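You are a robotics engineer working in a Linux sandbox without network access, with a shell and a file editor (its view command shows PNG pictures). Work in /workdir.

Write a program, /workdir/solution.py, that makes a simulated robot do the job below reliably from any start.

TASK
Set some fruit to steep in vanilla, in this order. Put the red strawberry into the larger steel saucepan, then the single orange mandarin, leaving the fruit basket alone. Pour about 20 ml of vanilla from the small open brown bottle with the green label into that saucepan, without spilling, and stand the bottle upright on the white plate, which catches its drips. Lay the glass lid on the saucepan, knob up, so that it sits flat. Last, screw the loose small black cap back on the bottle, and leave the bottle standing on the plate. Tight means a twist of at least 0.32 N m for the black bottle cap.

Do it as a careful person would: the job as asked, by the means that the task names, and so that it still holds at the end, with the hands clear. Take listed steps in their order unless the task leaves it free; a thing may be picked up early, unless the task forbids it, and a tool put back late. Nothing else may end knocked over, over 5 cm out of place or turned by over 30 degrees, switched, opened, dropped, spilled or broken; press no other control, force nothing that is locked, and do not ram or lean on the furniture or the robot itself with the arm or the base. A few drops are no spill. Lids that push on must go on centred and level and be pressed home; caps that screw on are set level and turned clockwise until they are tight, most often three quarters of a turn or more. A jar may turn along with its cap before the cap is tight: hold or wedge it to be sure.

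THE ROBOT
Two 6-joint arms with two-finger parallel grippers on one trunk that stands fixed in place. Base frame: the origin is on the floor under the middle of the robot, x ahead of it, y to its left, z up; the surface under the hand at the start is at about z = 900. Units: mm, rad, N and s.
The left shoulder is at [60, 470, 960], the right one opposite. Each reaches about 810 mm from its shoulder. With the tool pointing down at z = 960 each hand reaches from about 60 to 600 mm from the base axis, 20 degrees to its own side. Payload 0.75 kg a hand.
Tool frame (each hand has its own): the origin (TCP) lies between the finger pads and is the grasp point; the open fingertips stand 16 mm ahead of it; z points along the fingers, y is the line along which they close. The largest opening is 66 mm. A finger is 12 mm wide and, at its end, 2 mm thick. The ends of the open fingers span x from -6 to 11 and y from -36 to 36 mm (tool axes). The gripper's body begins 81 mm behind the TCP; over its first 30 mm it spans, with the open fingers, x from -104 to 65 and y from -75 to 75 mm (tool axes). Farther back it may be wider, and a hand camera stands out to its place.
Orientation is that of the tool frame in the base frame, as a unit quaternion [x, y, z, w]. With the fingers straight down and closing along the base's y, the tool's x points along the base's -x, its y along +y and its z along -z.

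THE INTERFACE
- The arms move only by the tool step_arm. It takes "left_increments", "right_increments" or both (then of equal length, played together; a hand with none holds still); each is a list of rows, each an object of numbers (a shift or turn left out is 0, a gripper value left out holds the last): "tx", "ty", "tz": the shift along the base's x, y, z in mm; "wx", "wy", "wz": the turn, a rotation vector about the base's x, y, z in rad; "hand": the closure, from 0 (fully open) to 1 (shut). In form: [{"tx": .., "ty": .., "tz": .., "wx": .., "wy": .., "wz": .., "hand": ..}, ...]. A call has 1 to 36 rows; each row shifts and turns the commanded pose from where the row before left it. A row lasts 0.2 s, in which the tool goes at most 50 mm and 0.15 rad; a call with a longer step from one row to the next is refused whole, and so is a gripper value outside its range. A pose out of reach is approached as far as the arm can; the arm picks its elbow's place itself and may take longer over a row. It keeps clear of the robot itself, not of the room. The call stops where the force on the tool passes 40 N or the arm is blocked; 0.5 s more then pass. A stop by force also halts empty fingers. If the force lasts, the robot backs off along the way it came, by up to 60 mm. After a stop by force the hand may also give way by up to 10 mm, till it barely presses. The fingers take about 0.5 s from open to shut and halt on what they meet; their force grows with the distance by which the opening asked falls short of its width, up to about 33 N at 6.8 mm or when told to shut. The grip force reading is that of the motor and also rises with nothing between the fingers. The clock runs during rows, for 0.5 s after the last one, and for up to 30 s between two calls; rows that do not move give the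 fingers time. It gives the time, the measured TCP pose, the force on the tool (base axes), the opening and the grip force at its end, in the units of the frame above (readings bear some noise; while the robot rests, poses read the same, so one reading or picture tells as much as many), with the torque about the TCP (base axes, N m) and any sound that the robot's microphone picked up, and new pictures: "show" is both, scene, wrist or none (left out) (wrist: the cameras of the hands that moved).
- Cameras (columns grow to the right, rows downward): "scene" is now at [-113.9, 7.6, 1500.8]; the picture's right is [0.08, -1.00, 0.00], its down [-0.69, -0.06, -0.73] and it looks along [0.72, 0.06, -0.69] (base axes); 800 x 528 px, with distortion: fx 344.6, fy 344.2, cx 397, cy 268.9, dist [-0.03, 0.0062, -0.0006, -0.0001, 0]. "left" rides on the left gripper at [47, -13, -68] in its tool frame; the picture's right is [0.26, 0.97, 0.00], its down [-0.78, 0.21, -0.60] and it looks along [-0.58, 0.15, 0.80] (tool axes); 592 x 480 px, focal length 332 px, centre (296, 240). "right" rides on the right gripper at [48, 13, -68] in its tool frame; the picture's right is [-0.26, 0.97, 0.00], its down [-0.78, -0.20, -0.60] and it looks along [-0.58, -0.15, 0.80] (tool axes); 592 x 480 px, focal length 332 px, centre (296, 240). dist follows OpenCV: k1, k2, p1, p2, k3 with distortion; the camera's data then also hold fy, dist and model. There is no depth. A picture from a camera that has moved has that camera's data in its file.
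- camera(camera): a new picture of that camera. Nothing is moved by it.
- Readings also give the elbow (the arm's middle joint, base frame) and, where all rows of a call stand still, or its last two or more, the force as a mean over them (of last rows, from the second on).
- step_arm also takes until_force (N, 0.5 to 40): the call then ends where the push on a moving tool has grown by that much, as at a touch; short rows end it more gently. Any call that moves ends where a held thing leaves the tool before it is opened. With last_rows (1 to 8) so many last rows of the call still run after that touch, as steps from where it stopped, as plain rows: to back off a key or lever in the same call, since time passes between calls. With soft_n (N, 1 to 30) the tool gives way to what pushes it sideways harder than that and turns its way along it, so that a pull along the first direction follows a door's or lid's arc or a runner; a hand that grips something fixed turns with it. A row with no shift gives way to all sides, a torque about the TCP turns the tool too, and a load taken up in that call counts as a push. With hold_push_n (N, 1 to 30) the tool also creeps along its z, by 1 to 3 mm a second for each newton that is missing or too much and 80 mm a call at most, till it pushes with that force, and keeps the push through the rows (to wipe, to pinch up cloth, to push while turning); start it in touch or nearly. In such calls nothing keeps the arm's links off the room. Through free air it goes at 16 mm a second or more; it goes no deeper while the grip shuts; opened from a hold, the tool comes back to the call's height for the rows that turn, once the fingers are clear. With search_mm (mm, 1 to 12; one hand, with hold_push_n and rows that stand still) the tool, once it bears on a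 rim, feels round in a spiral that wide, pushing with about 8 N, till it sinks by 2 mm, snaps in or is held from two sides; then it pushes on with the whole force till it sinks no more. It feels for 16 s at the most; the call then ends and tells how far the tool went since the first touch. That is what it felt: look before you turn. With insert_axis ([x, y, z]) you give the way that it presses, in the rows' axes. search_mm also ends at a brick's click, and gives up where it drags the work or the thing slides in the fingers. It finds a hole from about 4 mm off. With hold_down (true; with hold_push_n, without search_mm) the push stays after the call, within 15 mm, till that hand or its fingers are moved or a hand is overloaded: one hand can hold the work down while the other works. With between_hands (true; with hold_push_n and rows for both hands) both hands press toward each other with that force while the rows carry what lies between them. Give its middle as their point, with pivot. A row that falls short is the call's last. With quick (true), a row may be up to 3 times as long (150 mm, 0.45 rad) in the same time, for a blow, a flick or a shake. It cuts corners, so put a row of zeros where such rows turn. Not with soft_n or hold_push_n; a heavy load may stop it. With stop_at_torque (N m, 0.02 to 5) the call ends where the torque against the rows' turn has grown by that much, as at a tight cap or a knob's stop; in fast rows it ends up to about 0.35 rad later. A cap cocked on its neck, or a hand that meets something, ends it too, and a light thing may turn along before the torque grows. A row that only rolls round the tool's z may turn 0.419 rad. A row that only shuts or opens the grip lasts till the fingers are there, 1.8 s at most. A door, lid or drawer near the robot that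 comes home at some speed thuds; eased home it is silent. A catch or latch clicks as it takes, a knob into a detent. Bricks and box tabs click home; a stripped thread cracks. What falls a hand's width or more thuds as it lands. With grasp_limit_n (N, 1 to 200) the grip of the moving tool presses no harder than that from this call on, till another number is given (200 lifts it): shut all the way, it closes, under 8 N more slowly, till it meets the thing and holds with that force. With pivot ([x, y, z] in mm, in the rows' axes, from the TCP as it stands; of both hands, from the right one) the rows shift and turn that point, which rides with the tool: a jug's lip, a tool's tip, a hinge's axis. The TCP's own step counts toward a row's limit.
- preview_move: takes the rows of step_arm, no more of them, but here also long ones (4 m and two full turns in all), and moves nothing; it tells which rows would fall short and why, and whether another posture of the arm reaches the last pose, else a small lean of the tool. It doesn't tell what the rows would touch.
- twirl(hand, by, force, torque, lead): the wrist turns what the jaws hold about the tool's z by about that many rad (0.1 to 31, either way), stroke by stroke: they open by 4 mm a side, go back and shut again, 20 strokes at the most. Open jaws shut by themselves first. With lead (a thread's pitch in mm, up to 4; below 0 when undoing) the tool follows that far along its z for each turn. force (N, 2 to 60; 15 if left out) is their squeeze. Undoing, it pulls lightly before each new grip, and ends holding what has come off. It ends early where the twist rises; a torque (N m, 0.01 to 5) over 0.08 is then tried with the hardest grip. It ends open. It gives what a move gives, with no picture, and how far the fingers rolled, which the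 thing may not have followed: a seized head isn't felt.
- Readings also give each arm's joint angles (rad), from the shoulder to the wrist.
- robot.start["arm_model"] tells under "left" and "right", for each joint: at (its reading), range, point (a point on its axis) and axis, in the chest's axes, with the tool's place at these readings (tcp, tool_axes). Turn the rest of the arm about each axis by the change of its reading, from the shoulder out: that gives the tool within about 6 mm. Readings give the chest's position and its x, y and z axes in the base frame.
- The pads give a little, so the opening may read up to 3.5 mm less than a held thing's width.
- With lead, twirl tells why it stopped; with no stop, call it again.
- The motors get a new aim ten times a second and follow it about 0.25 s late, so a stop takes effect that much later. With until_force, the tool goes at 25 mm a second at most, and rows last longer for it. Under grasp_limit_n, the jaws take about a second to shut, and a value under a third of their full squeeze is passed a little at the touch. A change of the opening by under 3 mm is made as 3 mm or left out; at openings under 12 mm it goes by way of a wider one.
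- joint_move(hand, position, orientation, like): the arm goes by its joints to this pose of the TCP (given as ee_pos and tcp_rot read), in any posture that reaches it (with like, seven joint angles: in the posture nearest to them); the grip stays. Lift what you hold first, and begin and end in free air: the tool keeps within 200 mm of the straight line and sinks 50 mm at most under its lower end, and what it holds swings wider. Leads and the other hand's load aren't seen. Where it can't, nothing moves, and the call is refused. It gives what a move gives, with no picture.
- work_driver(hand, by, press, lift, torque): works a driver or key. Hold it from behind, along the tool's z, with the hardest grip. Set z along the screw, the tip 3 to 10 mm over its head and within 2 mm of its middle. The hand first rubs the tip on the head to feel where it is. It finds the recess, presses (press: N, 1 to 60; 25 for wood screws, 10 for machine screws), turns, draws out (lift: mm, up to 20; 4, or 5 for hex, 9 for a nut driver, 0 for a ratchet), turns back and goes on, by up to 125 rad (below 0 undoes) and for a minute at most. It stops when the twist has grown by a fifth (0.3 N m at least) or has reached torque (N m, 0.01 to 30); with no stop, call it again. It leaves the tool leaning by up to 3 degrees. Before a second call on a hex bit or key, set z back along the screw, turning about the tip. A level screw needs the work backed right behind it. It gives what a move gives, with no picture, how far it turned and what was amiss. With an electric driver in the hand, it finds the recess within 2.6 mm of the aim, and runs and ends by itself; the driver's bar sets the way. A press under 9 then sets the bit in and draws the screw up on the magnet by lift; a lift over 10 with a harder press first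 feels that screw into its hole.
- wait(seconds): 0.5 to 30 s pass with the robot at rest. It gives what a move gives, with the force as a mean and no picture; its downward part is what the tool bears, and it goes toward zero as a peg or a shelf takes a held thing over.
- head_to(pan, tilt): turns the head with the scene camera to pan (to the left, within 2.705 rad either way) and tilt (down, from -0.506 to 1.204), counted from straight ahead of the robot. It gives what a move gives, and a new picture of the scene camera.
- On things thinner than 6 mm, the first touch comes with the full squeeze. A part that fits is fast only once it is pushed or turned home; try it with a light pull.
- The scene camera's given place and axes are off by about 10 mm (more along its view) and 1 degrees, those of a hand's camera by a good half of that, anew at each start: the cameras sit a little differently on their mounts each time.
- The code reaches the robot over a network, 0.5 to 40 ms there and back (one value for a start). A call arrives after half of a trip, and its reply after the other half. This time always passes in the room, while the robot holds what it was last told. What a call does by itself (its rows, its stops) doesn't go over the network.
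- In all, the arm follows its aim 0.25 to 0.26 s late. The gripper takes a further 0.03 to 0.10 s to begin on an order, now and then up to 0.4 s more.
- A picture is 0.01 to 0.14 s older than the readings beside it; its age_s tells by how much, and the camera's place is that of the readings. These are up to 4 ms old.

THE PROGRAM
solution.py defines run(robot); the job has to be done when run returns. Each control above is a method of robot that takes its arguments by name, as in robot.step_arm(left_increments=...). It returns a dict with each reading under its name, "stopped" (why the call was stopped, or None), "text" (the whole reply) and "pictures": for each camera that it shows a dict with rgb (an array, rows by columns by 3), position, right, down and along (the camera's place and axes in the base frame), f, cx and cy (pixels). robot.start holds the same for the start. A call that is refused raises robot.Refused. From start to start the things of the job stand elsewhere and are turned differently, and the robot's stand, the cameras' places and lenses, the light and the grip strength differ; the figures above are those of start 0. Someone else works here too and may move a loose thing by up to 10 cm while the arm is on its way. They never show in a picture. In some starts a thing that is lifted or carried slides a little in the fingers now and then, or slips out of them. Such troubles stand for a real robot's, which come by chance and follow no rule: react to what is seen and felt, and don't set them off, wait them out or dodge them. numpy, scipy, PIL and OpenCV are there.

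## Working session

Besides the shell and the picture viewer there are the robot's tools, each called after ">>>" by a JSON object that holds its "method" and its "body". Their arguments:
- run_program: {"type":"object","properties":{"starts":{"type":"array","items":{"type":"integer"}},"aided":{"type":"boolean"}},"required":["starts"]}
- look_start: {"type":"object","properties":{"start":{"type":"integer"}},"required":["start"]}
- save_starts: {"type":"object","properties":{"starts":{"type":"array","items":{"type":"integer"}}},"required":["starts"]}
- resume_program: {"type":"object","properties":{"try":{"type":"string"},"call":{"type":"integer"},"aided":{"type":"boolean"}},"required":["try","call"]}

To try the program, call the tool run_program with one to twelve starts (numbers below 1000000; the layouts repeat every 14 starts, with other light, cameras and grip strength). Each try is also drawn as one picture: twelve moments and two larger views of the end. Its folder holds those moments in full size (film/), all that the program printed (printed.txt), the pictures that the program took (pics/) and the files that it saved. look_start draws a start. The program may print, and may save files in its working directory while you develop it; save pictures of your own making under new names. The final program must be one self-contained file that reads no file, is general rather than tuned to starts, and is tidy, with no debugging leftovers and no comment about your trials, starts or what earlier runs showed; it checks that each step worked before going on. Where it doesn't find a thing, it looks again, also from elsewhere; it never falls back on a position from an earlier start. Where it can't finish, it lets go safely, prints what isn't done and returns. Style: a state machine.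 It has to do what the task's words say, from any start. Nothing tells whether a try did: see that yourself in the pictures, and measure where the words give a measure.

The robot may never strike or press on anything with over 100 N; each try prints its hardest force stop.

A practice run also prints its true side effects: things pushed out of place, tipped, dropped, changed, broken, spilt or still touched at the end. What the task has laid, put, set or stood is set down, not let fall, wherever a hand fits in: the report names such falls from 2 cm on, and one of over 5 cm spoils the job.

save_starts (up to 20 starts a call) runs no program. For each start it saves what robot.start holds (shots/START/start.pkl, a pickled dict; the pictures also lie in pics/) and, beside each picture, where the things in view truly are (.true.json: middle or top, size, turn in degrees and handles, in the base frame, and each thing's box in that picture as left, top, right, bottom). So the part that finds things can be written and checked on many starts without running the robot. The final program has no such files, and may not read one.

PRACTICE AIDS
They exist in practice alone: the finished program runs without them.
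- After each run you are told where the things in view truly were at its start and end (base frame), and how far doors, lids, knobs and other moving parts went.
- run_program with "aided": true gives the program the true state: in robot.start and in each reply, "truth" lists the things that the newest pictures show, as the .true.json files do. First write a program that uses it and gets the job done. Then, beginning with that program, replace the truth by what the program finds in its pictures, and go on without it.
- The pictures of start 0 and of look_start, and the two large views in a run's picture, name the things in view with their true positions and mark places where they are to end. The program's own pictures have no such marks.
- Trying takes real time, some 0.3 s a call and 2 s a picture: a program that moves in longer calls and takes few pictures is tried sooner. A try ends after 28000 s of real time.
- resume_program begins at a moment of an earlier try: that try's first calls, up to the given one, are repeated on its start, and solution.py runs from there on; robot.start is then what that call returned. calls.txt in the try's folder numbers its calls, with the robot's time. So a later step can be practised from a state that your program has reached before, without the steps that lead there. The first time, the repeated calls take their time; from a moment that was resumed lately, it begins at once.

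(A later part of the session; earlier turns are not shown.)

View /tmp/a.png

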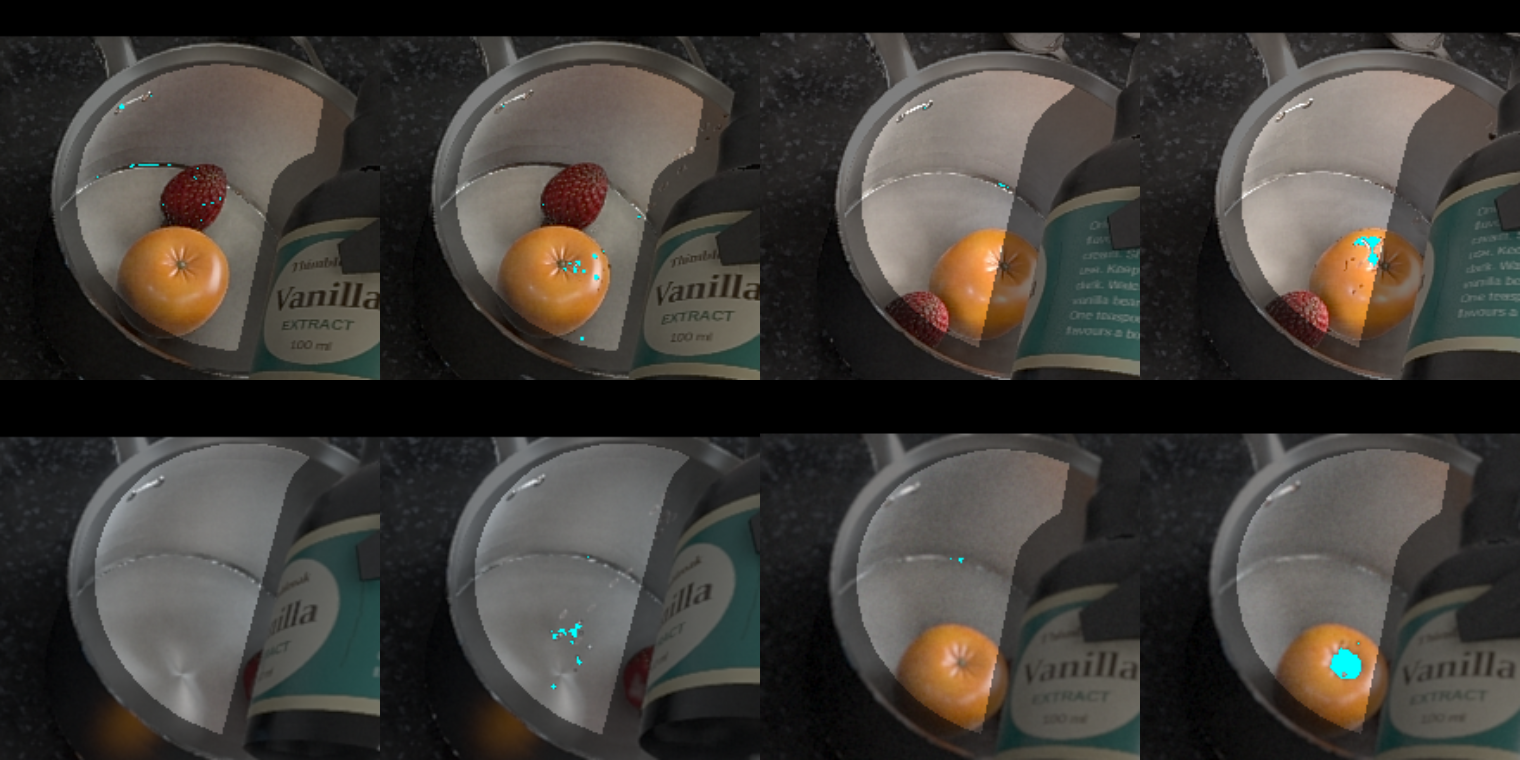

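```bash
cd /workdir; wc dev/parts/*; ls dev
```

```text
   152    607   5029 dev/parts/10_geometry.py
   145    873   7698 dev/parts/20_pictures.py
   173    998   9212 dev/parts/30_map.py
   340   2117  17514 dev/parts/40_things.py
   108    737   5423 dev/parts/45_room.py
   257   1347  11871 dev/parts/50_arms.py
   277   1772  13967 dev/parts/55_plans.py
    27    170   1410 dev/parts/57_gauge.py
   272   1412  13554 dev/parts/60_job.py
   495   2216  22801 dev/parts/65_states.py
  2246  12249 108479 total
an1.py
an2.py
an3.py
devkit.py
e10.py
e11.py
e12.py
e13.py
e14.py
e15.py
e16.py
e17.py
e18.py
e19.py
e2.py
e3.py
e4.py
e5.py
e6.py
e7.py
e8.py
e9.py
exp.sh
fing.pkl
fing.py
kin0.py
lg.sh
lib.py
mont.py
parts
sub.py
t1.py
t10.py
t11.py
t12.py
t13.py
t14.py
t15.py
t16.py
t17.py
t18.py
t19.py
t2.py
t20.py
t21.py
t22.py
t23.py
t3.py
t4.py
t5.py
t6.py
t7.py
t8.py
t8b.py
t9.py
v.py
```

```bash
cd /workdir/dev; cat parts/60_job.py
```

```text
# ----------------------------------------------------------------------------------------------
# Skills: looking, travelling, taking and putting
# ----------------------------------------------------------------------------------------------

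SAFE_HEIGHT = COUNTER + 100.0      # hands and loads travel above this, over the kitchen's clutter


class Worker:
    def __init__(self, robot):
        self.rig, self.room = Rig(robot), Room()
        self.arms = self.rig.arms
        self.head_error = np.zeros(6)
        self.stowed = set()     # what lies in the pan or on another thing

    # ---- looking

    def sight(self, name, pictures, within=140):
        """Looks for a thing near its last place, and notes where it is."""
        room, known = self.room, self.room.places.get(name)
        if name in FRUIT and known is not None:
            # In the pan a fruit may be half hidden, and is known by its colour alone.
            for guess in KINDS[name].guesses(pictures, COUNTER + PAN_FLOOR):
                if room.in_pan(guess):
                    room.places[name] = guess
                    return guess
        floor = COUNTER + PLATE_FLOOR * (name == "cap") if known is None else room.floor(name, known)
        place = find(name, pictures, floor, known, within)
        if place is not None and abs(room.floor(name, place) - floor) > 1:
            place = find(name, pictures, room.floor(name, place), place, 25)
        note("sight", name, pictures, place)
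        if place is not None:
            room.places[name] = place
        return place

    def view(self, arm):
        """A picture of the hand's camera, less what its load and the other arm hide."""
        picture = arm.look().hiding(*self.arms[OTHER[arm.hand]].parts()[:4])
        return picture.hiding((arm.pose @ arm.held).place(load_skin(arm.load))) if arm.load in SMALL else picture

    def head_picture(self):
        picture = Picture(self.rig.call("camera", camera="scene")["pictures"]["scene"])
        picture.pose = picture.pose.nudged(self.head_error)
        loads = [(arm.pose @ arm.held).place(load_skin(arm.load)) for arm in self.arms.values() if arm.load]
        return picture.hiding(*loads, *(part for arm in self.arms.values() for part in arm.parts()))

    def align_head(self):
        """Finds the scene camera's error from the things whose places are known."""
        picture, points, pixels = self.head_picture(), np.zeros((0, 3)), np.zeros((0, 2))
        for name, place in self.room.places.items():
            seen = find(name, [picture], place[2], place, 60)
            if seen is not None:
                points = np.vstack([points, place + KINDS[name].middle * UP])
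                pixels = np.vstack([pixels, picture.project(seen + KINDS[name].middle * UP)])

        def misfit(step):
            gaps = picture.project(points, picture.pose.nudged(step)) - pixels
            return np.r_[gaps.ravel() / 0.5, step / [12, 12, 12, 0.02, 0.02, 0.02]]
        step = least_squares(misfit, np.zeros(6), loss="soft_l1", x_scale="jac").x
        self.head_error = self.head_error + step
        note("head", len(points), step * [1, 1, 1, 57, 57, 57], misfit(step)[:-6] / 2)
        note("keep", "head", picture)

    def glance(self):
        """Notes where somebody has moved things to, as far as the scene camera shows it."""
        picture, room = self.head_picture(), self.room
        for name, place in room.places.items():
            if name == "cap" or name in self.stowed or name in [arm.load for arm in self.arms.values()]:
                continue
            _, support, visible = KINDS[name].fit([picture], Pose(place), sliding(2.5))
            if visible > 0.7 and support < 0.42:
                seen = find(name, [picture], place[2], place, least=support + 0.15)
                if seen is not None and flat_distance(seen, place) > 12:
                    room.places[name] = at_height(seen, room.floor(name, seen))
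                note("glance", name, place, seen, support)
        note("keep", "glance", picture)

    def sweep(self, hands, look, z=1130):
        """Pictures of the whole counter: a near row, and a far one with the hand rolled over."""
        pictures = []
        for hand in hands:
            arm, side = self.alone(hand), INWARD[hand]
            for pose in ([polar_pose(hand, side * yaw, 330, z, -0.1) for yaw in (0.25, 0.6, 0.95)]
                         + [polar_pose(hand, side * yaw, 600, z, 0.8, side * 2.95) for yaw in (0.9, 0.6, 0.3)]):
                self.travel(arm, leaned_out(hand, pose))
                pictures.append(look(arm))
        return pictures

    def seek(self, name, hand=None):
        """Finds a thing anew: from near its last place, from beside that, then all over the counter."""
        known = self.room.places[name]
        free = [hand for hand in HANDS if not self.arms[hand].load]
        hand = hand or min(free or HANDS, key=lambda hand: flat_distance(known, SHOULDER[hand]))
        arm = self.alone(hand)
        views = [overhead(hand, known), overhead(hand, known, 100, 0.1)]
        if name == "pan" or not self.room.in_pan(known):
            views.insert(0, vantage(hand, known))
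        for pose in views[:1] if arm.load else views:
            self.travel(arm, pose)
            if self.sight(name, [self.view(arm)]) is not None:
                return self.room.places[name]
        if self.sight(name, self.sweep(free, self.view), within=2000) is None:
            raise Trouble(f"the {name} is nowhere to be seen")
        return self.room.places[name]

    def align(self, arm, name):
        """Corrects the hand's pose and a near thing's place against each other."""
        picture, place = self.view(arm), self.room.places[name]
        basis = sliding(4)
        if name not in FRUIT:
            basis = np.c_[basis, 0.3 * arm.wobble(place)] if picture.located else np.c_[basis / 2, arm.wobble(place)]
        pose, support, visible = KINDS[name].fit([picture], Pose(place), basis)
        note("align", arm, name, picture, place, pose, support, visible)
        if support < 0.5 or visible < 0.15:
            raise Trouble(f"the {name} is not where it was")
        if picture.located:
            place = self.room.places[name] = at_height(pose.p, place[2])
        arm.believe(Pose(place) @ pose.inverse() @ arm.pose)
        return place

    def holder(self, name):
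        for arm in self.arms.values():
            if arm.load == name:
                return arm
        raise Trouble(f"no hand holds the {name}")

    def still_holds(self, arm):
        return abs(arm.opening - GRIPS[arm.load].width) < 8

    def feel_hold(self, arm):
        if not self.still_holds(arm):
            raise Trouble(f"the {arm.load} has left the fingers")

    def check_hold(self, arm):
        """Makes sure that the thing is still in the fingers, and sees how it sits there."""
        self.feel_hold(arm)
        picture, kind, grip = arm.look(), KINDS[arm.load], GRIPS[arm.load]
        if arm.load in FRUIT:
            return
        picture.pose = arm.mount
        basis = np.c_[np.r_[3 * UP @ arm.pose.R, 0, 0, 0],
                      about(np.diag([1.5, 0.6, 1.5, 0.01, grip.swivel, 0.01]), arm.held.place(grip.height * UP), arm.held.p)]
        held, support, visible = fit_outline([picture], kind.outline, arm.held, basis, kind.slack)
        note("hold", arm, picture, held, support, visible)
        if support > (0.75 if arm.load == "cap" else 0.55) and visible > 0.2:
            arm.held = held

    # ---- moving

    def rest_pose(self, hand):
        return polar_pose(hand, 0.15 * INWARD[hand], 300, 1160, 0)

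    def alone(self, hand):
        """The arm, once the other one has gone out of its way (if that holds nothing)."""
        other = self.arms[OTHER[hand]]
        if not other.load and np.linalg.norm(other.pose.p - self.rest_pose(other.hand).p) > 40:
            self.travel(other, self.rest_pose(other.hand))
        return self.arms[hand]

    def travel(self, arm, goal, speed=None):
        """Swings the arm to the pose in the lowest arc that clears everything."""
        speed = speed or (130 if arm.load else 220)
        if not self.room.places:
            return arm.swing(goal, speed)
        points, other = arm.skin(), self.arms[OTHER[arm.hand]]
        other_hand = cKDTree(other.pose.place(other.skin()))

        def margins(q):
            placed = np.vstack([forward(arm.hand, q).shifted(arm.rest).place(points), forearm_skin(arm.hand, q)])
            space = min(self.room.clearance(placed, [arm.load]), other_hand.query(placed, distance_upper_bound=40)[0].min())
            return np.array([placed[:, 2].min(), space])

        ends = [(arm.pose.p, margins(arm.joints)), (goal.p, margins(arm.solve(goal)))]
        for rise in (0, 0.07, 0.14, 0.24, 0.36, 0.5):
            for q in arm.arc_to(goal, 110, rise):
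                pose = forward(arm.hand, q).shifted(arm.rest)
                needed = np.min([[SAFE_HEIGHT, 25]] + [margin + flat_distance(pose.p, end) * np.array([0.8, 0.15]) - [15, 3]
                                                       for end, margin in ends], 0)
                if np.any(margins(q) < needed):
                    break
                if arm.load in ("bottle", "lid") and bottle_tilt(pose, arm.held) > 0.7:
                    break
            else:
                return arm.move(arm.arc_to(goal, speed, rise))
        raise Trouble(f"the {arm.hand} arm finds no free way")

    def rise(self, arm):
        """Straight up out of whatever the hand is near; an empty one opens a little first."""
        if not arm.load:
            arm.grip(min(arm.opening + 12, MAX_OPENING))
        height = np.clip(SAFE_HEIGHT + 90 - arm.pose.p[2], 0, 110)
        if height > 5:
            arm.move(arm.through([leaned_out(arm.hand, arm.pose.shifted(share * height * UP), 0.6)
                                  for share in (0.25, 0.5, 0.75, 1)], 60))

    # ---- handling

    def take(self, name, stance, lift=True):
        """Takes a thing that has just been seen, following it if it stands a little elsewhere."""
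        arm, grip = self.alone(stance.hand), GRIPS[name]
        if arm.opening < MAX_OPENING - 1.5:
            arm.grip(MAX_OPENING)
        self.travel(arm, stance.back)
        stance = stance.at(self.align(arm, name))
        axis = stance.down.R[:, 2]
        before = leaned_out(arm.hand, stance.down.shifted(-28 * axis))
        arm.line(before, 60)
        arm.settle(before, within=2, along=axis)
        arm.line(leaned_out(arm.hand, stance.down.shifted(-4 * axis)), 45)
        stance = stance.at(self.align(arm, name))
        arm.settle(stance.down, within=grip.precision)
        width = arm.grip(0, grip.force, 7 if grip.force < 8 else 3)
        note("took", arm, name, stance)
        if abs(width - grip.width) > 6:
            raise Trouble(f"the fingers missed the {name}")
        seen = arm.pose.inverse() @ Pose(stance.place, rot_z(stance.yaw))
        arm.load, arm.held = name, Pose(seen.p - [0, seen.place(grip.height * UP)[1], 0], seen.R)
        if lift:
            arm.line(stance.up, 50)
        self.check_hold(arm)
        return stance

    def lower(self, arm, stance):
        """Sets the load down at the stance's place and keeps hold of it."""
        self.travel(arm, stance.up)
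        self.check_hold(arm)
        stance = stance.at(stance.place, arm.held)
        near = leaned_out(arm.hand, stance.down.shifted(8 * UP))
        arm.line(near, 40)
        arm.settle(near, within=1.8, along=UP)
        arm.line(stance.down.shifted(-2 * UP), 20)
        self.room.places[arm.load] = at_height((arm.pose @ arm.held).p, stance.place[2])
        note("lowered", arm, stance)

    def let_go(self, arm):
        """Opens the fingers and draws them back."""
        arm.load = None
        arm.grip(MAX_OPENING)
        arm.line(leaned_out(arm.hand, arm.pose.shifted(-STANDOFF * arm.pose.R[:, 2]), 0.5), 70)

    def put(self, arm, stance):
        name = arm.load
        self.lower(arm, stance)
        self.let_go(arm)
        self.align(arm, name)

    def hand_over(self, name, taker, like=0.0):
        """Has the other arm stand a thing where the taker reaches it."""
        giver, room = OTHER[taker], self.room
        grasp = plan_grasp(room, giver, name)
        options = []
        for spot in room.free_spots(name) if grasp else ():
            there = with_thing(room, name, spot)
            if flat_distance(spot, SHOULDER[taker]) > flat_distance(grasp.place, SHOULDER[taker]) - 20:
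                continue
            if name == "bottle" and room.on_plate(spot):
                continue
            stance = plan_stance(room, giver, name, spot, grasp.held, forearm_roll(giver, grasp.down))
            if stance is None and name != "bottle":
                stance = plan_grasp(there, giver, name)
                if stance is not None:
                    again = plan_stance(room, giver, name, grasp.place, stance.held)
                    grasp, stance = (again, stance) if again else (grasp, None)
            onward = stance and plan_grasp(there, taker, name, like)
            if onward:
                options.append((stance.cost + onward.cost + 0.1 * len(options), grasp, stance))
            if len(options) > 5:
                break
        if not options:
            raise Trouble(f"the {name} is out of reach")
        _, grasp, stance = min(options, key=lambda option: option[0])
        self.take(name, grasp)
        self.put(self.arms[giver], stance)
```

```bash
cd /workdir/dev; cat parts/65_states.py
```

```text
# ----------------------------------------------------------------------------------------------
# The job as a state machine
# ----------------------------------------------------------------------------------------------

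LOW_FALL = 25.0
ATTEMPTS, MOST_STEPS = 5, 90
CAP_SEAT = 9.7          # how far the loose cap sinks over the neck
STROKE, MOST_STROKES = 1.2, 14
LEAST_TURN = 2.0        # a cap that binds sooner is cocked
FIRM_TWIST = 0.52       # N m as read: the asked 0.32, the wrist's own friction and a margin
ROLL = np.array([0, 0, 0, 0, 0, 1.0])


class Job(Worker):
    """Each state does one step, checks it and names the next state."""

    def __init__(self, robot):
        super().__init__(robot)
        self.fruit = ["strawberry", "mandarin"]     # what has yet to go into the pan
        self.poured = 0.0                           # ml
        self.done = set()                           # of "poured", "stood", "covered", "tight", "left"
        self.cap_seat = None                        # the cap's pose, once it sits on the neck
        self.side = 1                               # to which side the pouring hand is turned
        self.failures = {}

    def next_state(self):
        """The state that carries on from what is done and what the hands hold."""
        loads = [arm.load for arm in self.arms.values()]
        if not self.room.places:
            return "survey" if "calibrated" in self.done else "calibrate"
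        if self.fruit:
            return "lower_fruit" if self.fruit[0] in loads else "take_fruit"
        if "stood" not in self.done:
            return "take_bottle" if "bottle" not in loads else "stand_bottle" if "poured" in self.done else "pour"
        if "covered" not in self.done:
            return "lay_lid" if "lid" in loads else "take_lid"
        if "tight" in self.done:
            return "leave_bottle" if "bottle" in loads else "done" if "left" in self.done else "inspect"
        if "cap" not in loads and self.cap_seat is None:
            return "take_cap"
        return "hold_bottle" if "bottle" not in loads else "seat_cap" if "cap" in loads else "tighten_cap"

    def calibrate(self):
        turn = (0.35, 0.55, 0.2, 0.7, 0.45)[self.failures.get("calibrate", 0)]
        for hand, arm in self.arms.items():
            arm.swing(polar_pose(hand, turn * INWARD[hand], 380, 1220, 1.25))
            pictures = []
            for opening in (MAX_OPENING, 46, 26):
                arm.grip(opening)
                pictures.append(arm.picture())
                pictures[-1].clear[:] = True
            arm.grip(MAX_OPENING)
            arm.mount = calibrate_mount(hand, pictures)
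        self.done.add("calibrated")

    def survey(self):
        pictures = self.sweep(HANDS, Arm.picture, 1130 + 15 * self.failures.get("survey", 0))
        self.rig.map = CounterMap(pictures)
        pictures = [picture for picture in pictures if picture.located]
        self.rig.map.rescale(pictures, true_scale(pictures))
        note("survey", pictures)
        missing = [name for name in KINDS if self.sight(name, pictures) is None]
        if missing:
            self.room.places.clear()
            raise Trouble("not found: " + ", ".join(missing))
        self.align_head()

    # ---- the fruit

    def take_fruit(self):
        name, room = self.fruit[0], self.room
        if room.in_pan(self.seek(name)):
            return self.next_fruit()
        self.glance()
        falls = {}
        for hand in HANDS:
            descent = plan_descent(room, hand, name, GRIPS[name].hold(0).place(GRIPS[name].height * UP))
            if descent:
                falls[hand] = max(descent.fall, LOW_FALL)
        if not falls:
            raise Trouble("the pan is out of reach")
        hands = [hand for hand in falls if falls[hand] < min(falls.values()) + 4]
        grasps = list(filter(None, (plan_grasp(room, hand, name) for hand in hands)))
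        if not grasps:
            return self.hand_over(name, hands[0])
        self.take(name, min(grasps, key=lambda grasp: grasp.cost))

    def lower_fruit(self):
        name, room = self.fruit[0], self.room
        arm = self.holder(name)
        self.seek("pan", arm.hand)
        self.check_hold(arm)
        centre = arm.held.place(GRIPS[name].height * UP)
        descent = plan_descent(room, arm.hand, name, centre)
        if descent is None:
            raise Trouble("the pan is out of reach")
        self.travel(arm, descent.poses[0])
        pan = room.places["pan"]
        self.feel_hold(arm)
        seen = self.sight("pan", [self.view(arm)])
        if seen is not None and flat_distance(seen, pan) > 4:
            raise Trouble("the pan has moved")
        arm.settle(descent.poses[0], within=2)
        arm.move(arm.through(descent.poses[1:], 50))
        note("descended", arm, descent)
        arm.load = None
        arm.grip(min(arm.opening + 12, MAX_OPENING))
        arm.move(arm.through(descent.poses[-2::-1], 70))
        room.places[name] = at_height(descent.poses[-1].place(centre), pan[2] + PAN_FLOOR)
        if not room.in_pan(self.seek(name, arm.hand)):
            raise Trouble(f"the {name} is not in the pan")
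        self.next_fruit()

    def next_fruit(self):
        self.stowed.add(self.fruit.pop(0))
        self.failures.clear()

    # ---- the vanilla

    def take_bottle(self):
        room, options = self.room, []
        self.seek("bottle")
        self.glance()
        held = GRIPS["bottle"].hold(GRIPS["bottle"].tilts[0])
        for hand in HANDS:
            for side in (-1, 1):
                pouring = plan_pouring(room, hand, held, side)
                if pouring is not None:
                    like = forearm_roll(hand, pouring.upright)
                    grasp = plan_grasp(room, hand, "bottle", like)
                    options.append((pouring.cost + (grasp.cost if grasp else 10), hand, side, like, grasp))
        note("pour options", [(round(o[0], 1), o[1], o[2], round(o[3], 1)) for o in options])
        if not options:
            raise Trouble("the pan is out of reach")
        _, hand, self.side, like, grasp = min(options, key=lambda option: option[0])
        if grasp is None:
            return self.hand_over("bottle", hand, like)
        self.take("bottle", grasp)

    def pour(self):
        arm, room = self.holder("bottle"), self.room
        watcher = self.arms[OTHER[arm.hand]]
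        self.glance()
        pan = room.places["pan"]
        pouring = plan_pouring(room, arm.hand, arm.held, self.side)
        if pouring is None:
            raise Trouble("the pan is out of reach")
        swept = np.vstack([pose.place(arm.skin()) for pose in pouring.poses()])
        floor = pan + PAN_FLOOR * UP + np.vstack([radius * radials(FULL_CIRCLE[::4]) for radius in (25, 45, 60, 70)])
        self.travel(watcher, plan_watch(watcher.hand, pan, floor, swept, pouring.poses()[-2].place(arm.skin())))
        self.confirm_pan(watcher, pan)
        self.travel(arm, pouring.upright)
        self.check_hold(arm)
        arm.settle(pouring.upright, within=4)
        self.confirm_pan(watcher, pan)
        self.dose(arm, watcher, pouring.way)
        self.tip(arm, pouring.way, 55, 60)
        self.rig.call("wait", seconds=1.5)
        self.tip(arm, pouring.way, 0, 30)
        note("keep", "after", watcher.picture())

    def confirm_pan(self, watcher, planned):
        pan = self.sight("pan", [self.view(watcher)])
        if pan is None or flat_distance(pan, planned) > 12:
            raise Trouble("the pan has moved")
        return pan

    def tip(self, arm, way, degrees, speed):
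        """Rolls the wrist alone till the bottle is tilted so far, at so many degrees a second."""
        rolls = way * np.linspace(-2.2, 1.8, 101)
        tilts = np.degrees([bottle_tilt(rolled(arm.pose, roll), arm.held) for roll in rolls])
        rising = slice(tilts.argmin(), tilts.argmin() + 55)
        roll = np.interp(degrees, tilts[rising], rolls[rising])
        shares = eased(int(np.degrees(abs(roll)) / (0.2 * speed)) + 1)
        arm.move(arm.joints + np.outer(shares * roll, ROLL))

    def dose(self, arm, watcher, way):
        """Tips the bottle on in small steps till drops show in the pan, and then by the wanted amount."""
        self.tip(arm, way, DRY_TILT - 5, 18)
        lookout = Lookout(self.view(watcher), self.room.places["pan"])
        note("dry", lookout.dry, self.room.places["pan"])

        def stains():
            self.feel_hold(arm)
            bottle = (arm.pose @ arm.held).place(load_skin("bottle"))
            picture = watcher.picture()
            area = lookout.stains(picture, np.split(bottle, 2) + arm.parts()[:4])
            note("pouring", picture, np.degrees(bottle_tilt(arm.pose, arm.held)), area, np.split(bottle, 2) + arm.parts()[:4])
            return area
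        for tilt in np.arange(DRY_TILT, LAST_TILT, TILT_STEP):
            self.tip(arm, way, tilt, 5)
            if stains() > FIRST_STAINS:
                break
        else:
            raise Trouble("no vanilla comes from the bottle")
        self.done.add("poured")
        self.tip(arm, way, tilt + (WANTED_ML - FIRST_ML) / ML_PER_DEGREE, 1.5)
        self.rig.call("wait", seconds=5)
        stains()
        self.poured = FIRST_ML + ML_PER_DEGREE * (np.degrees(bottle_tilt(arm.pose, arm.held)) - tilt)

    def stand_bottle(self):
        arm = self.holder("bottle")
        self.seek("plate", OTHER[arm.hand])
        self.sight("cap", [self.view(self.arms[OTHER[arm.hand]])])
        self.alone(arm.hand)
        self.glance()
        stance = plan_standing(self.room, arm.hand, arm.held, arm.joints[3])
        if stance is None:
            raise Trouble("there is no room for the bottle on the plate")
        self.put(arm, stance)
        if not self.room.on_plate(self.room.places["bottle"]):
            raise Trouble("the bottle does not stand on the plate")
        self.done.add("stood")

    # ---- the lid

    def take_lid(self):
        room, options = self.room, []
        self.seek("lid")
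        self.glance()
        for hand in HANDS:
            for tilt in GRIPS["lid"].tilts:
                held = GRIPS["lid"].hold(tilt)
                laying = plan_stance(with_thing(room, "pan", None), hand, "lid", room.places["pan"] + LID_SEAT * UP, held)
                grasp = laying and plan_stance(room, hand, "lid", room.places["lid"], held,
                                               forearm_roll(hand, laying.down))
                if grasp:
                    options.append((grasp.cost + laying.cost + 1.5 * tilt, grasp))
        if not options:
            raise Trouble("the lid is out of reach")
        self.take("lid", min(options, key=lambda option: option[0])[1])

    def lay_lid(self):
        arm, room = self.holder("lid"), self.room
        watcher = self.arms[OTHER[arm.hand]]
        self.glance()
        stance = plan_stance(with_thing(room, "pan", None), arm.hand, "lid", room.places["pan"] + LID_SEAT * UP,
                             arm.held, arm.joints[3])
        if stance is None:
            raise Trouble("the pan is out of reach")
        hand_points = hand_skin(arm.hand, MAX_OPENING)
        swept = np.vstack([pose.place(hand_points) for pose in (stance.down, stance.up, stance.back)])
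        ring = stance.place + LID_RIM * radials(FULL_CIRCLE) + LID_RIM_HEIGHT * UP
        self.travel(watcher, plan_watch(watcher.hand, room.places["pan"], ring, swept, stance.down.place(hand_points)))
        stance = stance.at(self.confirm_pan(watcher, room.places["pan"]) + LID_SEAT * UP)
        self.travel(arm, stance.up)
        for _ in range(3):
            self.hover_lid(arm, watcher, stance)
            arm.line(stance.down.shifted(-2 * UP), 20)
            note("lowered", arm, stance)
            if self.lid_sits(self.watch_lid(watcher, arm.pose @ arm.held, arm.wobble(stance.place))):
                break
        self.let_go(arm)
        lid = self.watch_lid(watcher, Pose(stance.place), np.diag([4, 4, 2, 0.03, 0.03, 0]))
        room.places["lid"] = lid.p
        if not self.lid_sits(lid):
            raise Trouble("the lid does not sit flat")
        self.stowed |= {"lid", "pan"}
        self.done.add("covered")

    def watch_lid(self, watcher, guess, basis):
        picture = self.view(watcher)
        lid, support, visible = fit_outline([picture], lid_outline, guess, basis)
        note("lid", picture, lid, self.room.places["pan"], support, visible)
        if not picture.located or support < 0.45 or visible < 0.2:
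            raise Trouble("the lid is not to be seen over the pan")
        return lid

    def hover_lid(self, arm, watcher, stance):
        """Brings the lid just over the rim, and centres it by what the other hand sees."""
        near = leaned_out(arm.hand, stance.down.shifted(11 * UP))
        for _ in range(5):
            self.feel_hold(arm)
            lid = self.watch_lid(watcher, arm.pose @ arm.held, arm.wobble(stance.place))
            arm.believe(lid @ arm.held.inverse())
            if flat_distance(lid.p, stance.place) < 1.0 and 7 < lid.p[2] - stance.place[2] < 15:
                return
            arm.line(near, 30)
            arm.settle(near, within=0.7, along=UP, point=arm.held.p)

    def lid_sits(self, lid):
        pan = self.room.places["pan"]
        return flat_distance(lid.p, pan) < 3 and lid.p[2] < pan[2] + LID_SEAT + 2

    # ---- the cap

    def take_cap(self):
        room, options = self.room, []
        self.seek("cap")
        self.glance()
        for hand in HANDS:
            grasp = plan_grasp(room, hand, "cap")
            if grasp is not None:
                options.append((grasp.cost + 10 * capping_place(room, hand)[1], grasp))
        if not options:
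            self.done.discard("stood")
            raise Trouble("the bottle leaves no room to take the cap")
        self.take("cap", min(options, key=lambda option: option[0])[1])

    def hold_bottle(self):
        room, capper = self.room, self.holder("cap")
        holder = self.arms[OTHER[capper.hand]]
        self.travel(capper, self.rest_pose(capper.hand))
        self.seek("plate", holder.hand)
        self.seek("bottle", holder.hand)
        bottle, _ = capping_place(room, capper.hand)
        stance = plan_stance(with_thing(room, "cap", None), holder.hand, "bottle", room.places["bottle"],
                             STEADYING, onward=bottle.p)
        if stance is None:
            raise Trouble("the bottle is out of reach")
        stance = self.take("bottle", stance, lift=False)
        self.shift_bottle(holder, bottle @ Pose(R=rot_z(stance.yaw)))

    def shift_bottle(self, arm, bottle):
        """Moves the held bottle to another pose on the plate, barely lifting it."""
        goal = bottle @ arm.held.inverse()
        lift = 5 if self.room.on_plate(self.room.places["bottle"]) else 35
        if np.linalg.norm(goal.p - arm.pose.p) > 4:
            arm.move(arm.through([arm.pose.shifted(lift * UP), goal.shifted(lift * UP)], 40))
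            arm.settle(goal.shifted(3 * UP), within=2, along=UP)
        arm.line(goal.shifted(-4 * UP), 15)
        note("shifted", (arm.pose @ arm.held).p, bottle.p)
        self.room.places["bottle"] = at_height((arm.pose @ arm.held).p, bottle.p[2])

    def mouth_guess(self, holder):
        """The bottle's mouth, turned so that the capping hand's bulk lies over the holder's wrist."""
        return holder.pose @ holder.held @ Pose(BOTTLE_HEIGHT * UP, rot_z(np.pi))

    def find_mouth(self, capper, guess):
        """The pose of the bottle's mouth, from two looks of the capping hand past the cap."""
        pictures = []
        for side in (-18, 18):
            over = guess @ Pose([14, side, 30]) @ capper.held.inverse()
            self.travel(capper, leaned_out(capper.hand, over), 80)
            self.feel_hold(capper)
            pictures.append(capper.look().hiding((capper.pose @ capper.held).place(1.05 * load_skin("cap"))))
        pictures = [picture for picture in pictures if picture.located]
        mouth, support, visible = fit_outline(pictures, mouth_outline, guess, np.diag([4, 4, 1, 0, 0, 0])[:, :3], 0.3)
        note("mouth", pictures, guess, mouth, support, visible)
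        if support < 0.35 or visible < 0.5:
            raise Trouble("the bottle's mouth is not to be seen")
        return mouth

    def seat_cap(self):
        capper, holder = self.holder("cap"), self.holder("bottle")
        mouth = self.find_mouth(capper, self.mouth_guess(holder))
        self.check_hold(capper)
        axis = mouth.R[:, 2]

        def tool(height):
            return mouth @ Pose(height * UP) @ capper.held.inverse()
        capper.line(tool(10), 40)
        capper.settle(tool(5), within=1.0, along=axis, point=capper.held.p)
        capper.look()
        capper.settle(tool(4), within=0.6, along=axis, point=capper.held.p)
        for _ in range(4):
            capper.line(tool(-CAP_SEAT - 4), 15)
            self.feel_hold(capper)
            capper.look()
            depth = -mouth.local((capper.pose @ capper.held).p)[2]
            note("seating", mouth.local((capper.pose @ capper.held).p))
            if depth > CAP_SEAT - 1.5:
                break
        else:
            raise Trouble("the cap does not go onto the neck")
        capper.load = None
        capper.grip(GRIPS["cap"].width + 10)
        self.cap_seat = mouth @ Pose(-min(depth, CAP_SEAT + 2) * UP)

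    def stroke(self, capper, way):
        """Takes the cap anew and turns it. Returns how far it turned, and whether it then bound."""
        start = rolled(self.cap_seat @ TWISTING.inverse(), -way * STROKE / 2)
        capper.grip(GRIPS["cap"].width + 10, rows=1)
        capper.line(start, 300)
        capper.settle(start, within=1.2, point=TWISTING.p, tries=2)
        if abs(capper.grip(0, rows=1) - GRIPS["cap"].width) > 3:
            self.cap_seat = None
            raise Trouble("the cap is not on the neck")
        first = capper.joints
        path = first + np.outer(np.linspace(0, way * STROKE, 13)[1:], ROLL)
        stopped = capper.play(path, stop_at_torque=0.3 if way > 0 else 1.0)
        note("stroke", capper, 0, stopped)
        return abs(capper.joints[5] - first[5]), bool(stopped)

    def wrench(self, capper):
        """Turns on by small steps; tells whether the twist has become firm."""
        for _ in range(14):
            capper.play([capper.joints + 0.02 * ROLL], still=3)
            note("stroke", capper, 0, None)
            if capper.twist > FIRM_TWIST:
                return True
        return False

    def tighten_cap(self):
        holder = self.holder("bottle")
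        capper, turned = self.arms[OTHER[holder.hand]], 0.0
        for _ in range(MOST_STROKES):
            self.feel_hold(holder)
            angle, bound = self.stroke(capper, 1)
            turned += angle
            if bound and turned < LEAST_TURN:
                break
            if bound and self.wrench(capper):
                return self.done.add("tight")
        for _ in range(min(int(turned / STROKE) + 1, 5)):
            self.stroke(capper, -1)
        capper.load, capper.held, self.cap_seat = "cap", TWISTING, None
        raise Trouble("the cap does not run on its thread")

    def leave_bottle(self):
        holder = self.holder("bottle")
        self.rise(self.arms[OTHER[holder.hand]])
        self.alone(holder.hand)
        axes = (holder.pose @ holder.held).R
        self.shift_bottle(holder, Pose(self.room.places["plate"] + PLATE_FLOOR * UP,
                                       rot_z(np.arctan2(axes[1, 0], axes[0, 0]))))
        self.let_go(holder)

    def inspect(self):
        if not self.room.on_plate(self.seek("bottle")):
            self.done.discard("stood")
            raise Trouble("the bottle does not stand on the plate")
        self.done.add("left")

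    # ---- when a step has not worked

    def recover(self):
        """Brings the hands into free air, without what has slipped from them."""
        for arm in self.arms.values():
            if arm.load and not self.still_holds(arm):
                arm.load = None
        loads = [arm.load for arm in self.arms.values()]
        capping = "stood" in self.done and ("cap" in loads or self.cap_seat is not None)
        for arm in sorted(self.arms.values(), key=lambda arm: -arm.pose.p[2]):
            if arm.load == "bottle" and "stood" not in self.done:
                self.tip(arm, 1, 0, 45)
            elif arm.load == "bottle":
                if not capping:
                    self.leave_bottle()
                continue
            self.rise(arm)

    def set_down(self, arm):
        """Stands the load on a free spot, where the arm reaches one; else where it is."""
        name = arm.load
        if name != "bottle" or "stood" not in self.done:
            spots = (plan_stance(self.room, arm.hand, name, spot, arm.held, arm.joints[3])
                     for spot in self.room.free_spots(name) if name in SMALL or not self.room.on_plate(spot))
            stance = next(filter(None, spots), None)
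            if stance is not None:
                self.lower(arm, stance)
        self.let_go(arm)

    def clear_hands(self):
        for arm in sorted(self.arms.values(), key=lambda arm: -arm.pose.p[2]):
            try:
                if arm.load:
                    self.set_down(arm)
                self.travel(arm, self.rest_pose(arm.hand))
            except Trouble as trouble:
                print(f"The {arm.hand} hand could not be brought to rest: {trouble}.")

    def left_undone(self):
        steps = {"poured": "pour the vanilla", "stood": "stand the bottle on the plate",
                 "covered": "lay the lid on the saucepan", "tight": "screw the cap on",
                 "left": "leave the bottle on the plate"}
        return ([f"put the {name} into the saucepan" for name in self.fruit]
                + [text for step, text in steps.items() if step not in self.done])

    def work(self):
        state = self.next_state()
        for _ in range(MOST_STEPS):
            note("state", state)
            try:
                getattr(self, state)()
                state = self.next_state()
            except (Trouble, np.linalg.LinAlgError, cv2.error) as trouble:
                print(f"{state}: {trouble}")
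                note("trouble", state, trouble)
                self.failures[state] = self.failures.get(state, 0) + 1
                if self.failures[state] > ATTEMPTS:
                    break
                state = "recover"
            if state == "done":
                break
        self.clear_hands()
        undone = self.left_undone()
        print("Not done: " + "; ".join(undone) + "." if undone else f"Done, with about {self.poured:.0f} ml poured.")


def run(robot):
    Job(robot).work()
```

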